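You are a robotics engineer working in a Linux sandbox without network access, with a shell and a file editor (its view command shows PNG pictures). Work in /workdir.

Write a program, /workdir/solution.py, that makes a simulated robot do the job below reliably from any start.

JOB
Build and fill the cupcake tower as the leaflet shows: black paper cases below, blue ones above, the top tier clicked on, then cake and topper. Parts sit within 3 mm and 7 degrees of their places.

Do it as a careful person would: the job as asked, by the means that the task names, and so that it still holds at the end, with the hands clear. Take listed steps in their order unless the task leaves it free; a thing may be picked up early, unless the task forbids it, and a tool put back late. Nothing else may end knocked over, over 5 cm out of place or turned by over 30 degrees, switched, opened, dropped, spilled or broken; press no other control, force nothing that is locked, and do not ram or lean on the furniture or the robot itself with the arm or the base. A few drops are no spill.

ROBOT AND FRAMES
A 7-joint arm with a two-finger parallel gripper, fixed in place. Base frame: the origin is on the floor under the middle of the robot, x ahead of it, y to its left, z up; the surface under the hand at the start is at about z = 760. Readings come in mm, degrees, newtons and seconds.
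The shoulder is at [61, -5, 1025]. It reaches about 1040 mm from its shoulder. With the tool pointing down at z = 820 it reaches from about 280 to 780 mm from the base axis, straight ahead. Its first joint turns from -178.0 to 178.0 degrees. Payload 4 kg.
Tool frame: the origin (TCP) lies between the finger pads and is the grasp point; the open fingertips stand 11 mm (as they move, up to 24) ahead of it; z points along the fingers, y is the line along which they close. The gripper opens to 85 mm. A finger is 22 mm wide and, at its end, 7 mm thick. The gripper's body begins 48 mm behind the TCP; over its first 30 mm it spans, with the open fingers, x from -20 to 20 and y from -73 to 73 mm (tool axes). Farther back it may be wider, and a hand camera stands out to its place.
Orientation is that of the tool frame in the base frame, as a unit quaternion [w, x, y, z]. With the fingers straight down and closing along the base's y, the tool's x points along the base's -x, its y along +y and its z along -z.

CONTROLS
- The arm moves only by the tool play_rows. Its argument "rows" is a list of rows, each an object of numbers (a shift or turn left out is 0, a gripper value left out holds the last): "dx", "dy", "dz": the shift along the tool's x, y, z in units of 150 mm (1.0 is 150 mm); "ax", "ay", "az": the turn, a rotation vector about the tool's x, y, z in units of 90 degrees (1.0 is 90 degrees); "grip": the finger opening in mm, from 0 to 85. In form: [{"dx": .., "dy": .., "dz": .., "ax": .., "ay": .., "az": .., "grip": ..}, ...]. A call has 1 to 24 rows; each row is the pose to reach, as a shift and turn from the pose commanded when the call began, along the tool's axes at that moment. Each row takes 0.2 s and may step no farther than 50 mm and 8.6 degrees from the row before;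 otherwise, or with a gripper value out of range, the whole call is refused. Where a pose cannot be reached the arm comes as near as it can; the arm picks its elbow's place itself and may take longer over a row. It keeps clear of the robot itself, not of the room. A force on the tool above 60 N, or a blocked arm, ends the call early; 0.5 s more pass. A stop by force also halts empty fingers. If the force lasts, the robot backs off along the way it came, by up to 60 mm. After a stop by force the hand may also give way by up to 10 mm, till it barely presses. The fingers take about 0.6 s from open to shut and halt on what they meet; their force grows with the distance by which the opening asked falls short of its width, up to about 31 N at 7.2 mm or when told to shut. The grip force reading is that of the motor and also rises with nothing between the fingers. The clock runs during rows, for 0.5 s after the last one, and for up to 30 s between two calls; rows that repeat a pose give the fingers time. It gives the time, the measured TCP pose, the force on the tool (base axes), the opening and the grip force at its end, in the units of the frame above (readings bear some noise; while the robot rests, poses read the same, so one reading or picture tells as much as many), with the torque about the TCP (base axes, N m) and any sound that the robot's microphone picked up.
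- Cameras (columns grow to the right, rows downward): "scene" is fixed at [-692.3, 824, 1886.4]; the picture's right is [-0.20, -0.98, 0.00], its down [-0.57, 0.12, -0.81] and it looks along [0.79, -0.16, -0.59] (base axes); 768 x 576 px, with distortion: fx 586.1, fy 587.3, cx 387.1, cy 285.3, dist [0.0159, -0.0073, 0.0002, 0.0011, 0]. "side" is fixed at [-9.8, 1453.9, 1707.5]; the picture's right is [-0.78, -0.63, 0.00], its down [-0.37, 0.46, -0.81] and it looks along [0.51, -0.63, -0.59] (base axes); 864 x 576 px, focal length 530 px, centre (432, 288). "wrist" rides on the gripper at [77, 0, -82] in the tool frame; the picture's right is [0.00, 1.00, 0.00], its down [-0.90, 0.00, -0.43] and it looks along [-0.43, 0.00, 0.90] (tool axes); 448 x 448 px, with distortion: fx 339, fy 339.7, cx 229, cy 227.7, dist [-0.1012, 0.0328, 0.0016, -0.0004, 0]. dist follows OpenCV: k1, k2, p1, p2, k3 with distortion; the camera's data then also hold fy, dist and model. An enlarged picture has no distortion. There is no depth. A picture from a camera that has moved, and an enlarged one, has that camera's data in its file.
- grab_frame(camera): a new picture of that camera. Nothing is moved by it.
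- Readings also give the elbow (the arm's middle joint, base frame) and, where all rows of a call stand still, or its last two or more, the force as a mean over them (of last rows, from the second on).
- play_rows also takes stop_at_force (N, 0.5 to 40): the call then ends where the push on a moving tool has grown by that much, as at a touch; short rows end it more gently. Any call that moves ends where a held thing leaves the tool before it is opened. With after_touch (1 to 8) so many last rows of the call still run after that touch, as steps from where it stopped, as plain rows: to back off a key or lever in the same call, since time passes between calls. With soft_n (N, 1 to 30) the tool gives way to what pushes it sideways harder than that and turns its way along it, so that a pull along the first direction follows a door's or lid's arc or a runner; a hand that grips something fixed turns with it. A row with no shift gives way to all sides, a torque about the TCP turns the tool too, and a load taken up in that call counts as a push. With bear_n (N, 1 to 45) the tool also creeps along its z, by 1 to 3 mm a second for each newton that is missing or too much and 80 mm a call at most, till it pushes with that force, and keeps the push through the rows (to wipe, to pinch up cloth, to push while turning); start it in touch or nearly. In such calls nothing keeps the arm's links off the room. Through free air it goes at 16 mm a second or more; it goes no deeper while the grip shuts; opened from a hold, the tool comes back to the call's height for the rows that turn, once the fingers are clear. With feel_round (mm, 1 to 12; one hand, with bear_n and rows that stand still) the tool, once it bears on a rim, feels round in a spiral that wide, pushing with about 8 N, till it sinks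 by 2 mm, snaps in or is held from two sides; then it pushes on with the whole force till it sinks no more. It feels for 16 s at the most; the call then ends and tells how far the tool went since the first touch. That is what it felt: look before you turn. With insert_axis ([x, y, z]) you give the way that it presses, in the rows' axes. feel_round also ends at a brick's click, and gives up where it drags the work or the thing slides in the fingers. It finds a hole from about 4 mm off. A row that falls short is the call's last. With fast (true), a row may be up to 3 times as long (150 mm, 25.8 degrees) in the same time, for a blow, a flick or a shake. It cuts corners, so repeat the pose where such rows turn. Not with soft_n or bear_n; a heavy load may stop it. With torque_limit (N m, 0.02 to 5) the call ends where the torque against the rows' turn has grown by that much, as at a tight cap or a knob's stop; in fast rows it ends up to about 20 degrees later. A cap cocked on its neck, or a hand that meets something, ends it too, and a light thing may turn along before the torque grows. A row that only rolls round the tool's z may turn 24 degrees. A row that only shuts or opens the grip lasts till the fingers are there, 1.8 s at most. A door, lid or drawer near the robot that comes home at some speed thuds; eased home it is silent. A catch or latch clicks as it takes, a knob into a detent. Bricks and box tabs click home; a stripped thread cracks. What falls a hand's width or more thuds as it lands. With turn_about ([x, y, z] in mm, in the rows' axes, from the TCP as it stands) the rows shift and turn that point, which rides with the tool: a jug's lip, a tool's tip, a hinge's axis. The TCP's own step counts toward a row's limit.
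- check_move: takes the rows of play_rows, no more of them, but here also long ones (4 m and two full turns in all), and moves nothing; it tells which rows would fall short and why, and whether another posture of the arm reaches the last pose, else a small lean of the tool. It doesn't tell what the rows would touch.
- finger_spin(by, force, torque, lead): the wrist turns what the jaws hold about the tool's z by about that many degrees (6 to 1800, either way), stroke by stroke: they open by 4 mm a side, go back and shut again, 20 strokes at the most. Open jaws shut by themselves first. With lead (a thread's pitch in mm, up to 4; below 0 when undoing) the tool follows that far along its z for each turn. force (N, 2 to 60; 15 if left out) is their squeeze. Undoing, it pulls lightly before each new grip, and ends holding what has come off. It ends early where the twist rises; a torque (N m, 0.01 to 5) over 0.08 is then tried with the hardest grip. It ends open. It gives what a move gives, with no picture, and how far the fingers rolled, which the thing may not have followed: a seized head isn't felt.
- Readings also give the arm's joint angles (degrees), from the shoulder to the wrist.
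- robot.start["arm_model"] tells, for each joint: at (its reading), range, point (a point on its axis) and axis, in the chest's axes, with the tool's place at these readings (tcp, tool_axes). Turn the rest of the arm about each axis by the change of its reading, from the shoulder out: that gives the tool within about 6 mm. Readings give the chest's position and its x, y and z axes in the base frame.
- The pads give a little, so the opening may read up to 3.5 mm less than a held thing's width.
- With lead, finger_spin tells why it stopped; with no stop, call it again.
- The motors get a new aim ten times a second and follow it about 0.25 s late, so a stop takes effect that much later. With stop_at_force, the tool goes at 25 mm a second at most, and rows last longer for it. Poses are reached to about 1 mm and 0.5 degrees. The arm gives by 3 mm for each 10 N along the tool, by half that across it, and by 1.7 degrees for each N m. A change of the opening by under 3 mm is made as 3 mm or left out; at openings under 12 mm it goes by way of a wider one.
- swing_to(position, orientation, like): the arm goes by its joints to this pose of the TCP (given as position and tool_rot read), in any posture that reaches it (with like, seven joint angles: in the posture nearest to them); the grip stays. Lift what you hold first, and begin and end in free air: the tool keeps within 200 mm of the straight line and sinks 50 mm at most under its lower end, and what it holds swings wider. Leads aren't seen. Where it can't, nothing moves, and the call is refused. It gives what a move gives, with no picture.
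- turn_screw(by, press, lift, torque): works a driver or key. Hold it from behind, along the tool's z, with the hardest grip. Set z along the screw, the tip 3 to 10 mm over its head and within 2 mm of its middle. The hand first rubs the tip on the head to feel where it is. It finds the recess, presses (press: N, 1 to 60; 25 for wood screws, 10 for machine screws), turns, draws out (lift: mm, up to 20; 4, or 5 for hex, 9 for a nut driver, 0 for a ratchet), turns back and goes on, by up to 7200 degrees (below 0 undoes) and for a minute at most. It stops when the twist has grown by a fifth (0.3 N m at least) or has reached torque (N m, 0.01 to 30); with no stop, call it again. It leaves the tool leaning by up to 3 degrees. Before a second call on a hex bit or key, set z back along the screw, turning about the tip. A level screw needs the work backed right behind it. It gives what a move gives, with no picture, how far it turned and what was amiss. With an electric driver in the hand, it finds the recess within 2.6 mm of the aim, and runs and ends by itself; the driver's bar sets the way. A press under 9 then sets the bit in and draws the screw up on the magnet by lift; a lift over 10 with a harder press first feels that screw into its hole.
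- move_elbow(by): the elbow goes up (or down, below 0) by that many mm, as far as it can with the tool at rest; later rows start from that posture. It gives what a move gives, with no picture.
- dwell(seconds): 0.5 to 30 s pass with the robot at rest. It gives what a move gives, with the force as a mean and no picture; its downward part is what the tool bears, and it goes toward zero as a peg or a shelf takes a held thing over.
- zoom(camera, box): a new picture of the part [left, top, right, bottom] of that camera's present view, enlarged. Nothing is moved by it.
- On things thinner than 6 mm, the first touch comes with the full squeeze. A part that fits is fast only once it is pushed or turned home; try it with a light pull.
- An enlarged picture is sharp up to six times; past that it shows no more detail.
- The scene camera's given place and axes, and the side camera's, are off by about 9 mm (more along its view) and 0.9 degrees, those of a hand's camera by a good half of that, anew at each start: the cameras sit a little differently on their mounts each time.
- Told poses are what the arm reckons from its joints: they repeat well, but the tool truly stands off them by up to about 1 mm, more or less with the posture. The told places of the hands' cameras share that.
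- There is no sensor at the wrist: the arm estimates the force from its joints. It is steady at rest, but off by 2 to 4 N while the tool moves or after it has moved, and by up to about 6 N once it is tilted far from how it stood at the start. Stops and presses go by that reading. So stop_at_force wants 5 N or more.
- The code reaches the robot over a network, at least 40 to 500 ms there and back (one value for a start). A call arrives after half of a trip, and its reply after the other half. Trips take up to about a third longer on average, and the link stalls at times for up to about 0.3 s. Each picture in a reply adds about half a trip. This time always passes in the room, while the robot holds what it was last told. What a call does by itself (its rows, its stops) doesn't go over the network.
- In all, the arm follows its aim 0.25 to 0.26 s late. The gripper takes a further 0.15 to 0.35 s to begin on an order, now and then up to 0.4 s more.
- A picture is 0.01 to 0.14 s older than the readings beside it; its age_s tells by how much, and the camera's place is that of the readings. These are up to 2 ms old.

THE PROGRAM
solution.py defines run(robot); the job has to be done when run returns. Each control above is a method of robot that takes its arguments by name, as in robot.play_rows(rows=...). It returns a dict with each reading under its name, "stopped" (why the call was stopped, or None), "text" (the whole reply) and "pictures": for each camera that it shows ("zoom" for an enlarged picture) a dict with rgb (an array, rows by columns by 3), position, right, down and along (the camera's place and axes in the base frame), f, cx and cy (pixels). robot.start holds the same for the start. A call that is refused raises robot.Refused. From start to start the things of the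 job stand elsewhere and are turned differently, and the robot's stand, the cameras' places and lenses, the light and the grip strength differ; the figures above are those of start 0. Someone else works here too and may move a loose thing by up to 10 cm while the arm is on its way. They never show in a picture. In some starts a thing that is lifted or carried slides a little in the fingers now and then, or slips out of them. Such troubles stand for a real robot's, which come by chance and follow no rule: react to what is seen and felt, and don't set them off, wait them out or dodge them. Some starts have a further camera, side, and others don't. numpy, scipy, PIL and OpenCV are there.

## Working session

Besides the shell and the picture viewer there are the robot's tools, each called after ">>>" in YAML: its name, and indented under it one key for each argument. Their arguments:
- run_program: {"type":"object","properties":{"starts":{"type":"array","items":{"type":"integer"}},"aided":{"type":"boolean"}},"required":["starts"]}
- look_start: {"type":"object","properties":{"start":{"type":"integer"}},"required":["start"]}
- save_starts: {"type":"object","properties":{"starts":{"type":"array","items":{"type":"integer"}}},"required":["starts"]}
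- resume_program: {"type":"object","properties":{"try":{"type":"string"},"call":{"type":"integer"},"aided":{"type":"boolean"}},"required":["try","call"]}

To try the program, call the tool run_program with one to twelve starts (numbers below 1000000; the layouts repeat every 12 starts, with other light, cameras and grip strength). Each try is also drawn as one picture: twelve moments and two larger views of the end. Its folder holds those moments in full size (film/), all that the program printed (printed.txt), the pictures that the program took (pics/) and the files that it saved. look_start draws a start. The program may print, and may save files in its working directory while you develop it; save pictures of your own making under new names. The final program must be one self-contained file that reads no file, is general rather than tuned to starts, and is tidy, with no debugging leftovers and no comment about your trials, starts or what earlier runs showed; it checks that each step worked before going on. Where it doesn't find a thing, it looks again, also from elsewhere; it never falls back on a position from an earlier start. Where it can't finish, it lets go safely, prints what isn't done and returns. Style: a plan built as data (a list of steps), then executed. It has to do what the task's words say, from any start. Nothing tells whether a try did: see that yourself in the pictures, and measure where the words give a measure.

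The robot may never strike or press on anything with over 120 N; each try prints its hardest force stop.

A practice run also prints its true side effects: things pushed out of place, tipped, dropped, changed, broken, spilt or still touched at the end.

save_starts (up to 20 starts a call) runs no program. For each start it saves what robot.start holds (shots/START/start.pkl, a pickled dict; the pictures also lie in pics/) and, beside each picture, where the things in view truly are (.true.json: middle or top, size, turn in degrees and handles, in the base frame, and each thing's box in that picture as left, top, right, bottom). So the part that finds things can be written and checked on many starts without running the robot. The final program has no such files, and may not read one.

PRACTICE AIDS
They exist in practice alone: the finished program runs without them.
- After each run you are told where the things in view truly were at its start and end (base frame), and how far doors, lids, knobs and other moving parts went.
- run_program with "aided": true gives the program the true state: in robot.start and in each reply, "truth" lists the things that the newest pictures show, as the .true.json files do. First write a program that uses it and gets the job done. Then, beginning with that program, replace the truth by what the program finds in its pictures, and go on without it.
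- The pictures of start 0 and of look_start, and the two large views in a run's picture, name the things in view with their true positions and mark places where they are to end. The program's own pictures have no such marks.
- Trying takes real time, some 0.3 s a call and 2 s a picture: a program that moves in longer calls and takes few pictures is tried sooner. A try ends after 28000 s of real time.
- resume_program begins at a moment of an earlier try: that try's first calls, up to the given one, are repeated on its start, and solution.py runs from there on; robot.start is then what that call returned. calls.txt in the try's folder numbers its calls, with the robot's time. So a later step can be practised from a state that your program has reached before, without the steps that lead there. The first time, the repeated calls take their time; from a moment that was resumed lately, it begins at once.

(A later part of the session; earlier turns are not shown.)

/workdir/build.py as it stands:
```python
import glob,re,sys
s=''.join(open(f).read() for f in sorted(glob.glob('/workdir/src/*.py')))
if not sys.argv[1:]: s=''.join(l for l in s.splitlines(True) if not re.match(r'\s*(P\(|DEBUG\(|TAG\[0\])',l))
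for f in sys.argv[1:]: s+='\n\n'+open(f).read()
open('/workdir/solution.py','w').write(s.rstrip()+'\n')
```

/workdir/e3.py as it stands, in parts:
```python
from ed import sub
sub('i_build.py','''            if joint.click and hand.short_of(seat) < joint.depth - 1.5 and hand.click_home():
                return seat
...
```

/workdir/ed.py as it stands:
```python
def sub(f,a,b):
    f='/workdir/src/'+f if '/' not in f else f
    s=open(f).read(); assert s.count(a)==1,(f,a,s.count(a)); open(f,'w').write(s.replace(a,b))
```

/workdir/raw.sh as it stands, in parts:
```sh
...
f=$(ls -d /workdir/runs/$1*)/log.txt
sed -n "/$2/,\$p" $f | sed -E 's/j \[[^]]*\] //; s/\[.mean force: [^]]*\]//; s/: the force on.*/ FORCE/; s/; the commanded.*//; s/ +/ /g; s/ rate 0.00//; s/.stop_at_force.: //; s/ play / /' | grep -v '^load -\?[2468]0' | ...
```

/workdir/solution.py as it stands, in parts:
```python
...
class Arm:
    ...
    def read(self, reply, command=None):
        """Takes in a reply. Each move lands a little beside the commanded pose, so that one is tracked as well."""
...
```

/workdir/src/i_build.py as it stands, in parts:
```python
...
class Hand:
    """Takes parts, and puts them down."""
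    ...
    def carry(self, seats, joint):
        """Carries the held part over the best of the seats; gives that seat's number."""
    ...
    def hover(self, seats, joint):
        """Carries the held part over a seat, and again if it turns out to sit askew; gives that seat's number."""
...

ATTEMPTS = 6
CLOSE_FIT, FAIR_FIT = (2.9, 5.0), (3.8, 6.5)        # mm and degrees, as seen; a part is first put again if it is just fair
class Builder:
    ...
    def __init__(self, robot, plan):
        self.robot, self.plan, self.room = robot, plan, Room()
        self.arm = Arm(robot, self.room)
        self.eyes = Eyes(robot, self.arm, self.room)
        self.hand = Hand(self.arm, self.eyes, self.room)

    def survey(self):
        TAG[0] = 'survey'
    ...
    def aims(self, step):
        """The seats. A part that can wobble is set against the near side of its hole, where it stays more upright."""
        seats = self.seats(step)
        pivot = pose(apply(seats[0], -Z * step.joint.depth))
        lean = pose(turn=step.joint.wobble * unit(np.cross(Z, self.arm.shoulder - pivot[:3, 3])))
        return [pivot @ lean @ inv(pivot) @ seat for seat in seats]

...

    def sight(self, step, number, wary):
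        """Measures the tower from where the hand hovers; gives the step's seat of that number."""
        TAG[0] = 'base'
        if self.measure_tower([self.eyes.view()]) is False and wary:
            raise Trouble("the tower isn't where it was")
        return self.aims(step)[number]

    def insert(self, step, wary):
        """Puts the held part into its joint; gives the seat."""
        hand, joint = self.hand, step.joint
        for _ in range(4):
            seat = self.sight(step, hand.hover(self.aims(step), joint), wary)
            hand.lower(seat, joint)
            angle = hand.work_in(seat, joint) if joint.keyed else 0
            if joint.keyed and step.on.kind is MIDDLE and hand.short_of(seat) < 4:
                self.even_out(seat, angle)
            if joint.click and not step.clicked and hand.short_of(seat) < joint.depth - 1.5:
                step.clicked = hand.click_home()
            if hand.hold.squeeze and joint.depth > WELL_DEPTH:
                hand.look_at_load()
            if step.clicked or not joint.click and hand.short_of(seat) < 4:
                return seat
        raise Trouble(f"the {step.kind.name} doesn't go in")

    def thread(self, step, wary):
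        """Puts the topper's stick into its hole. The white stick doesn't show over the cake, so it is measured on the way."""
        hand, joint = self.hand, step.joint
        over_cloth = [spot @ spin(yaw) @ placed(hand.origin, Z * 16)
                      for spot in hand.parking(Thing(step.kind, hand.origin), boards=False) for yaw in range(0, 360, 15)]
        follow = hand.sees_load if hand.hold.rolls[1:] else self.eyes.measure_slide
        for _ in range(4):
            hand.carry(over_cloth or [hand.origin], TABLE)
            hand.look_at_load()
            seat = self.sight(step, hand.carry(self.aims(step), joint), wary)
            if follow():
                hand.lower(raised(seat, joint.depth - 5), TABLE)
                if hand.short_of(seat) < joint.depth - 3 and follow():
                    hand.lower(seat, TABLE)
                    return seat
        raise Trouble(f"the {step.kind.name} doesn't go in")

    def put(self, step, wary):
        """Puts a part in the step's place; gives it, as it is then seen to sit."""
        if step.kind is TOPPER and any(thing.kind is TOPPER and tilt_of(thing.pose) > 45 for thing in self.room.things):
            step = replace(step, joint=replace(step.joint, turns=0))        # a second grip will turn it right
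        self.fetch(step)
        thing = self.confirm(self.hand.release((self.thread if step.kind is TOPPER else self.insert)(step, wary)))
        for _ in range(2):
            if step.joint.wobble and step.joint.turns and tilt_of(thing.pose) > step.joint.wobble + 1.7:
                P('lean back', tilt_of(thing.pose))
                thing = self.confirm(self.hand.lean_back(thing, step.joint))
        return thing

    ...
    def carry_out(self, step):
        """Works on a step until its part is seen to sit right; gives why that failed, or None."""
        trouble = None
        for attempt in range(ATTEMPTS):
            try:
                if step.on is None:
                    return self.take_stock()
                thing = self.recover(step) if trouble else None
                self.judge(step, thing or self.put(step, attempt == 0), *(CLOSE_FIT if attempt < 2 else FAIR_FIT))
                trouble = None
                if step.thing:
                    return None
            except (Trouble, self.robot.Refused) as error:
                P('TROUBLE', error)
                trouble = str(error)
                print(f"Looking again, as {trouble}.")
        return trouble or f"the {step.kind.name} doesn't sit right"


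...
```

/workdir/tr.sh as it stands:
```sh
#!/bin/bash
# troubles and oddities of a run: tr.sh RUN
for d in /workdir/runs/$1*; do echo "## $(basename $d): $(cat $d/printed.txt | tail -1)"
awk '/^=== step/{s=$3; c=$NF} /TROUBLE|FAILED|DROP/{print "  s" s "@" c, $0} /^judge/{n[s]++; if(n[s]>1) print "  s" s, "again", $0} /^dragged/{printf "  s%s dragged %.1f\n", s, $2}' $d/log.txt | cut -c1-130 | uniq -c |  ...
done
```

```bash
cd /workdir && cat o69.py; python3 o69.py 045_start82 bottom 2>&1 | head -20
```

```text
from off import *
d=glob.glob(f'runs/{sys.argv[1]}*')[0]; L=pickle.load(open(d+'/log.pkl','rb')); last=None
for i,e in enumerate(L):
    for t in e['truth'] or []:
        if sys.argv[2] in t['name']:
            s=(tuple(np.round(np.array(t['centre'])/6)),round(t['tilt']/6))
            if s!=last: print(i,e['tag'],t['centre'],'tilt',t['tilt'],end=' | ')
            last=s
print()
0 cal [507.0, 418.0, 784.0] tilt 0 | 33 hover [534.0, 407.0, 784.0] tilt 0 | 
```

```bash
cd /workdir && cp -r src src_bak7 && cat > /tmp/e.py <<'EOF'
import sys; sys.path.insert(0,'/workdir')
from ed import sub
f='i_build.py'
sub(f,'''        self.hand = Hand(self.arm, self.eyes, self.room)
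''','''        self.hand = Hand(self.arm, self.eyes, self.room)
        self.sought = False     # whether the tower has been sought anew in the present step
''')
sub(f,'''    def sight(self, step, number, wary):''','''    def sight(self, step, number):''')
sub(f,'''is False and wary:
            raise''','''is False and not self.sought:
            self.sought = True
            raise''')
sub(f,'def insert(self, step, wary):','def insert(self, step):')
sub(f,'hand.hover(self.aims(step), joint), wary)','hand.hover(self.aims(step), joint))')
sub(f,'def thread(self, step, wary):','def thread(self, step):')
sub(f,'hand.carry(self.aims(step), joint), wary)','hand.carry(self.aims(step), joint))')
sub(f,'def put(self, step, wary):','def put(self, step):')
sub(f,'else self.insert)(step, wary)))','else self.insert)(step)))')
sub(f,'''        trouble = None
        for attempt''','''        trouble, self.sought = None, False
        for attempt''')
sub(f,'self.put(step, attempt == 0)','self.put(step)')
EOF
python3 /tmp/e.py && grep -n "wary" src/*.py exp*.py fake.py | head; cat exp7.py; cat exp15.py
```

```text
SKIP=(); RESUME=None; LAST=99
def run(robot):
    robot=Spy(robot)
    if RESUME:
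        import base64,zlib
        first,S=pickle.loads(zlib.decompress(base64.b64decode(RESUME))); b=restore(robot,S); dump(b)
    else: first,b=0,Builder(robot,make_plan())
    try:
        for i,step in enumerate(b.plan):
            if i<first or i in SKIP or i>LAST: continue
            snap(b,i); P('=== step',i,step.kind.name,'call',robot.n); f=b.carry_out(step)
            if i==0: dump(b)
            if f: b.hand.let_go(); P('FAILED',f); print('FAILED',i,f); break
        else: print('DONE')
    finally: robot.save()
# falsifies the believed tower pose before some steps
SKIP=(4,5,6,12,13)
def run(robot):
    robot=Spy(robot); b=Builder(robot,make_plan()); rng=np.random.default_rng(1)
    try:
        for i,step in enumerate(b.plan):
            if i in SKIP: continue
            if i in (3,8,11,15):
                c=b.plan[0].thing.pose; true=c.copy(); M=pose(heading(rng.uniform(0,360))*rng.uniform(20,90))@c@spin(rng.uniform(-25,25))@inv(c)
                for t in b.room.things:
                    if t.seated: t.pose=M@t.pose
                P('FALSE',sh(true),'->',sh(b.plan[0].thing.pose))
                b.recover(step); P('FOUND',sh(b.plan[0].thing.pose))
                if norm(b.plan[0].thing.pose[:3,3]-true[:3,3])>3 or abs(wrap(bearing(true[:3,0])-bearing(b.plan[0].thing.pose[:3,0])))>3:
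                    print('missed',i); M=true@inv(b.plan[0].thing.pose)
                    for t in b.room.things:
                        if t.seated: t.pose=M@t.pose
                    b.survey()
            snap(b,i); P('=== step',i,step.kind.name,'call',robot.n); f=b.carry_out(step)
            if i==0: dump(b)
            if f: b.hand.let_go(); P('FAILED',f); print('FAILED',i,f); break
        else: print('DONE')
    finally: robot.save()
```

```bash
cd /workdir && ./tr.sh 045_start82 | cut -c1-120; f=$(ls -d runs/045_start82*); grep -n -E "DROP|can't be reached" $f/log.txt | head -20; python3 o69.py 045_start82 "blue case" 2>&1 | cut -c1-100 | head -3
```

```text
## 045_start82: drops 1 4 7 9 10 12 13 FAILED 13 14 15
s1@39 DROP red banded pillar [ 137. -228.   90.]
s1@39 TROUBLE the red banded pillar has slipped
s1@39 TROUBLE the red banded pillar didn't stay in its place
s4@274 DROP cupcake in a black case [-230.  -92.   91.]
s4@274 TROUBLE the cupcake in a black case has slipped
s7@383 DROP cupcake in a black case [-458. -144.   75.]
s7@383 TROUBLE the cupcake in a black case has slipped
s9@474 DROP blue banded pillar [ 267. -285.  160.]
s9@474 TROUBLE the blue banded pillar has slipped
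s9 dragged 0.9
s10@547 DROP cupcake in a blue case [-184. -250.  151.]
s10@547 TROUBLE the cupcake in a blue case has slipped
s12@639 DROP cupcake in a blue case [-363. -110.  112.]
s12@639 TROUBLE the cupcake in a blue case has slipped
s13@713 TROUBLE the cupcake in a blue case has slipped
s13@713 TROUBLE the cupcake in a blue case can't be reached
s13@713 DROP cupcake in a blue case [-494. -252.   77.]
s13@713 TROUBLE the cupcake in a blue case has slipped
s13@713 TROUBLE the cupcake in a blue case can't be reached
s13@713 TROUBLE the cupcake in a blue case has slipped
s13@713 TROUBLE the cupcake in a blue case can't be reached
s13@713 FAILED the cupcake in a blue case can't be reached
s14@976 DROP top tier [ 392. -128.   91.]
s14@976 TROUBLE the top tier has slipped
s15@1049 DROP cake [ 337. -267.   94.]
s15@1049 TROUBLE the cake has slipped
57:DROP red banded pillar [ 137. -228.   90.]
355:DROP cupcake in a black case [-230.  -92.   91.]
515:DROP cupcake in a black case [-458. -144.   75.]
652:DROP blue banded pillar [ 267. -285.  160.]
754:DROP cupcake in a blue case [-184. -250.  151.]
891:DROP cupcake in a blue case [-363. -110.  112.]
1086:TROUBLE the cupcake in a blue case can't be reached
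1144:DROP cupcake in a blue case [-494. -252.   77.]
1220:TROUBLE the cupcake in a blue case can't be reached
1367:TROUBLE the cupcake in a blue case can't be reached
1368:FAILED the cupcake in a blue case can't be reached
1385:DROP top tier [ 392. -128.   91.]
1470:DROP cake [ 337. -267.   94.]
```

```bash
cd /workdir && f=$(ls -d runs/045_start82*); sed -n '/=== step 13 /,/=== step 14 /p' $f/log.txt | grep -v -E 'pic [0-9]+ (survey|recover)' | sed -E 's/j \[[^]]*\] //; s/\[.mean force: [^]]*\]//; s/: the force on.*/ FORCE/; s/; the commanded.*//; s/ +/ /g; s/ rate 0.00//; s/.stop_at_force.: //; s/ play / /; s/ F \[[^]]*\]//' | grep -v 'move 0' | cut -c1-130 | grep -v -E '^ #[0-9]+ [0-9]+ [0-9.]+ \[[-0-9., ]+\] o 85' | awk '/^load/{n++; if(n>2) next} !/^load/{n=0} {print}' | head -130
```

```text
=== step 13 cupcake in a blue case call 713
merits [-inf]
 #717 pic 204 after [173, 164, 291, 282]
 #722 pic 205 after [174, 165, 290, 281]
measure a blue case [ 56. 651. 776.9] y54.8 t80.4 d [ 0.4 -1.1 0.9] [-1.8 -2.9 -0.9] met 0.75 rate 0.93
 #723 4 g=65.0 1525.9 [103.5, 602.8, 925.8] o 65.2 0.0 ']
 #724 22 1531.0 [38.0, 643.0, 924.9] o 65.2 0.0 
 #725 13 1534.3 [-1.0, 665.8, 926.1] o 65.2 0.1 
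 #726 2 1535.3 [0.3, 666.6, 867.3] o 65.2 0.1 
 #727 pic 206 hover [147, 130, 317, 300]
measure a blue case [ 55. 650.4 776.2] y54.5 t80.6 d [-1. -0.6 -0.7] [-1.1 0.6 -0.3] met 0.95 rate 0.93
 #728 2 1536.8 [6.6, 667.7, 847.7] o 65.2 0.0 
 #729 5 {7} 1539.9 [26.2, 668.0, 795.8] o 65.2 0.0 
 #730 20 g=40.7 1542.8 [26.0, 668.0, 795.6] o 41.0 0.1 stopped in row 11: the held thing left the tool
 #731 20 g=40.7 1547.5 [26.0, 668.0, 795.6] o 41.8 0.5 ']
 #732 4 1549.1 [25.7, 667.7, 823.7] o 41.0 0.0 
 #733 pic 207 load [88, 150, 386, 448]
load a blue case [-27.2 -0. 28. ] y80.3 t114.9 d [0. 0. 0.] [0. 0. 0.] met 0.00
slide 15.5 0.05
load a blue case [-23.6 -3.8 42.4] y80.4 t114.5 d [ 3.6 -3.8 14.3] [ 0.1 -0.4 -0. ] met 0.07
load a blue case [-27.2 -0. 28. ] y80.3 t114.9 d [0. 0. 0.] [0. 0. 0.] met 0.00
TROUBLE the cupcake in a blue case has slipped
 #734 pic 208 load [88, 150, 386, 448]
load a blue case [-27.2 -0. 28. ] y80.3 t114.9 d [0. 0. 0.] [0. 0. 0.] met 0.00
slide 15.5 0.05
load a blue case [-23.1 -3.6 43.4] y80.2 t115.1 d [ 4.2 -3.6 15.3] [-0. 0.2 0. ] met 0.06
load a blue case [-27.2 -0. 28. ] y80.3 t114.9 d [0. 0. 0.] [0. 0. 0.] met 0.00
 #735 4 g=57.0 1553.0 [25.7, 667.8, 823.7] o 57.2 0.0 ']
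 #736 7 1555.0 [-0.6, 666.9, 894.3] o 57.2 0.1 
 #737 22 1560.2 [315.1, 449.4, 1021.5] o 57.2 0.0 
 #738 17 1564.3 [558.9, 280.9, 1119.7] o 57.2 0.0 
 #739 4 g=85.0 1566.4 [559.2, 280.8, 1119.8] o 85.3 0.0 ']
measure middle tier [536.1 407.1 858.7] y42.4 t0.1 d [0.5 0.2 0.6] [ 0.1 0.1 -0.1] met 0.83 rate 0.50
measure a blue case [587.2 403.6 864. ] y-7.4 t3.0 d [-1. -1.1 0.3] [ 1. 2.9 40.9] met 0.20 rate 0.29
measure a blue case [586.6 403.3 866.2] y-8.4 t6.6 d [-1.6 -1.4 2.4] [ 4.2 5.3 39.8] met 0.19 rate 0.30
survey 4 4 0
merits [-inf]
measure a blue case [ 76.2 673.5 776. ] y-158.7 t81.3 d [ 0.2 0.9 -1.2] [-17.5 24.9 5.9] met 0.61 rate 0.94
 #775 4 g=65.0 1663.5 [128.5, 627.7, 925.7] o 65.2 0.0 ']
 #776 4 1665.0 [93.8, 688.2, 926.1] o 65.2 0.1 
 #777 2 1666.1 [93.4, 688.2, 863.2] o 65.2 0.1 
 #778 pic 223 hover [146, 121, 320, 295]
measure a blue case [ 77. 673. 775.] y-150.2 t80.2 d [ 0.9 -0.5 -1. ] [-13.7 20.5 4.6] met 0.72 rate 0.94
TROUBLE the cupcake in a blue case can't be reached
 #779 9 1669.7 [82.1, 634.1, 1119.6] o 65.2 0.1 
 #780 19 1674.3 [559.5, 280.4, 1118.4] o 65.2 0.0 
 #781 4 g=85.0 1676.6 [559.5, 280.5, 1118.5] o 85.3 0.1 ']
measure middle tier [536.1 407.2 859.1] y42.5 t0.1 d [-0. 0.1 0.3] [0.1 0.1 0.1] met 0.84 rate 0.49
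measure a blue case [586.7 403.8 864. ] y-2.7 t4.5 d [-1.4 -1.1 -0.1] [ 2.9 3.6 45.6] met 0.23 rate 0.27
measure a blue case [586.4 403.2 866.1] y-9.1 t6.8 d [-1.8 -1.8 2. ] [ 4.1 5.7 39.1] met 0.19 rate 0.28
survey 4 4 0
merits [-inf]
measure a blue case [ 76.2 673.9 775.2] y-162.4 t80.6 d [0.2 0.3 0. ] [ 0.2 1.1 -0. ] met 0.67 rate 0.94
 #815 4 g=65.0 1760.1 [127.1, 628.1, 922.6] o 65.2 0.1 ']
 #816 22 1765.2 [63.9, 670.6, 923.4] o 65.2 0.0 
 #817 9 1767.7 [37.9, 687.9, 922.0] o 65.2 0.1 
 #818 2 1768.9 [37.4, 688.3, 867.7] o 65.2 0.2 
 #819 pic 238 hover [149, 132, 319, 302]
measure a blue case [ 75.8 674.2 774.8] y-155.1 t81.7 d [-0.4 0.2 -0.5] [-6.9 7.6 1.4] met 0.88 rate 0.84
 #820 3 1771.6 [64.9, 687.5, 867.6] o 65.2 0.0 
 #821 pic 239 hover [150, 132, 322, 304]
measure a blue case [ 75.6 674.3 776. ] y-154.3 t81.9 d [-0.2 0.2 1.2] [-0.1 -0.1 0.6] met 0.92 rate 0.86
 #822 2 1773.9 [63.8, 690.5, 850.6] o 65.2 0.0 
 #823 5 {7} 1776.8 [59.4, 696.5, 796.1] o 65.2 0.0 
 #824 20 g=40.7 1778.9 [59.4, 696.6, 796.4] o 44.6 0.1 stopped in row 7: the held thing left the tool
 #825 20 g=40.7 1783.5 [59.6, 696.7, 796.5] o 39.6 2.0 ']
 #826 4 1785.8 [59.5, 696.7, 822.9] o 39.6 1.6 
 #827 2 1787.1 [59.5, 696.3, 857.6] o 39.6 2.0 
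DROP cupcake in a blue case [-494. -252. 77.]
 #828 3 g=59.0 1788.7 [59.6, 696.4, 857.9] o 59.0 0.0 ']
 #829 4 g=40.7 1790.6 [59.6, 696.4, 857.9] o 41.0 0.1 ']
 #830 2 1791.7 [59.1, 696.6, 893.0] o 41.0 0.0 
 #831 13 1795.0 [162.7, 559.7, 893.7] o 41.0 0.1 
 #832 4 1796.6 [162.9, 559.8, 831.1] o 41.0 0.0 
 #833 pic 240 load [88, 150, 386, 448]
load a blue case [-30.1 -0.1 16.4] y-89.8 t90.0 d [-0. 0. -0.] [ 0. 0. -0.] met 0.00
slide 15.0 0.02
load a blue case [-32.5 -3. 31. ] y-89.8 t90.0 d [-2.3 -2.9 14.5] [ 0. 0. -0.] met 0.00
load a blue case [-30.1 -0.1 16.4] y-89.8 t90.0 d [-0. 0. -0.] [ 0. 0. -0.] met 0.00
TROUBLE the cupcake in a blue case has slipped
 #834 pic 241 load [88, 150, 386, 448]
load a blue case [-30.1 -0.1 16.4] y-89.8 t90.0 d [-0. 0. -0.] [ 0. 0. -0.] met 0.00
slide 10.5 0.02
load a blue case [-31.8 -2.1 26.6] y-89.8 t90.0 d [-1.6 -2. 10.2] [ 0. 0. -0.] met 0.00
load a blue case [-30.1 -0.1 16.4] y-89.8 t90.0 d [-0. 0. -0.] [ 0. 0. -0.] met 0.00
 #835 4 g=57.0 1800.4 [163.4, 560.1, 831.9] o 57.2 0.0 ']
 #836 7 1802.5 [178.2, 550.4, 904.8] o 57.2 0.1 
 #837 22 1807.6 [356.7, 423.7, 1005.9] o 57.2 0.1 
 #838 22 1812.7 [534.6, 298.3, 1106.5] o 57.2 0.1 
 #839 3 1814.1 [559.3, 280.6, 1120.3] o 57.2 0.1 
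 #840 4 g=85.0 1816.2 [559.2, 281.0, 1120.6] o 85.3 0.0 ']
measure middle tier [535.9 407. 859.1] y42.6 t0.1 d [-0.2 -0.2 0. ] [0. 0.1 0.1] met 0.84 rate 0.50
measure a blue case [587.1 403.8 864.5] y-6.7 t4.8 d [-0.9 -1. 0.4] [ 2.6 4.2 41.6] met 0.23 rate 0.26
measure a blue case [586.8 403.9 863.7] y-4.4 t5.5 d [-1.1 -0.9 -0.4] [ 3.2 4.6 43.9] met 0.19 rate 0.25
survey 4 4 0
merits [-inf]
measure a blue case [ 77.4 675.2 775.9] y163.1 t82.0 d [-0.1 0.5 -1.1] [-0.3 0.2 -0.3] met 0.69 rate 0.95
TROUBLE the cupcake in a blue case can't be reached
measure middle tier [536.2 407.6 859.6] y42.7 t0.1 d [0.3 0.6 0.5] [-0. -0.1 0.2] met 0.83 rate 0.50
measure a blue case [586.6 403.8 864.9] y-6.8 t5.3 d [-1.7 -1.7 0.3] [ 3.1 4.4 41.4] met 0.21 rate 0.28
measure a blue case [587.9 403.4 864.3] y-3.1 t3.1 d [-0.3 -2.2 -0.3] [ 0.6 3.1 45.2] met 0.18 rate 0.28
survey 4 4 0
merits [-inf]
measure a blue case [ 77.3 675.1 776.4] y-146.1 t81.8 d [0.4 0.7 0.6] [-17.8 16.2 4.1] met 0.70 rate 0.95
 #911 4 g=65.0 1998.3 [124.5, 625.3, 922.9] o 65.2 0.1 ']
 #912 4 1999.8 [65.6, 686.5, 869.8] o 65.2 0.1 
 #913 pic 270 hover [150, 125, 322, 297]
measure a blue case [ 77. 674.9 775. ] y-149.2 t79.7 d [-0.3 -0.2 -1.3] [1.4 1.5 0.3] met 0.77 rate 0.95
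 #914 2 2001.5 [64.0, 686.3, 849.5] o 65.2 0.0 
 #915 5 {7} 2004.4 [57.4, 691.8, 794.3] o 65.2 0.1 
 #916 20 g=40.7 2007.0 [57.1, 692.0, 795.0] o 41.0 0.0 stopped in row 9: the held thing left the tool
 #917 20 g=40.7 2011.6 [57.1, 692.0, 795.0] o 41.0 0.0 ']
 #918 4 2013.9 [58.4, 692.0, 822.1] o 41.0 0.0 
 #919 pic 271 load [84, 139, 390, 445]
load a blue case [29.5 0.7 16.5] y91.1 t90.2 d [0.1 0.7 1.6] [-15. -0.4 0.9] met 0.31
slide 15.5 0.2
load a blue case [32.2 -0.1 32.4] y90.8 t90.3 d [ 2.8 -0.1 17.5] [ 0.1 -0.5 0.2] met 0.56
load a blue case [28.9 -0.3 28.3] y100.2 t100.4 d [-0.6 -0.3 13.4] [-15.4 -10.5 -1.8] met 0.50
 #920 1 2015.9 [57.9, 691.6, 828.3] o 41.0 0.1 
 #921 5 2017.7 [58.1, 692.1, 909.3] o 41.0 0.0 
 #922 19 2022.2 [173.5, 555.9, 909.4] o 41.0 0.1 
 #923 4 2023.6 [172.8, 556.3, 844.8] o 41.0 0.1 
 #924 pic 272 load [99, 123, 373, 397]
load a blue case [32.1 -0.1 30.6] y89.6 t89.7 d [-0.2 -0.1 -1.7] [-0. 0.6 -0. ] met 0.08
slide -3.5 0.26
load a blue case [32. -1.4 31.4] y92.5 t91.1 d [-0.3 -1.4 -1. ] [-0. -0.9 0.1] met 0.09
load a blue case [33.6 -0.1 37.2] y95.4 t92.8 d [ 1.3 -0. 4.8] [-0.1 -2.5 0.1] met 0.07
TROUBLE the cupcake in a blue case has slipped
 #925 pic 273 load [99, 123, 373, 397]
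load a blue case [32.1 -0.6 30.2] y88.7 t89.5 d [-0.2 -0.5 -2.2] [-0. 0.8 -0.7] met 0.07
```

```bash
cd /workdir && sed -i 's/^ATTEMPTS = 6/ATTEMPTS = 8/' src/i_build.py && export OMP_NUM_THREADS=1 && python3 build.py dev.py exp7.py && python3 -c "import ast;ast.parse(open('solution.py').read())"
```

```text
(no output)
```

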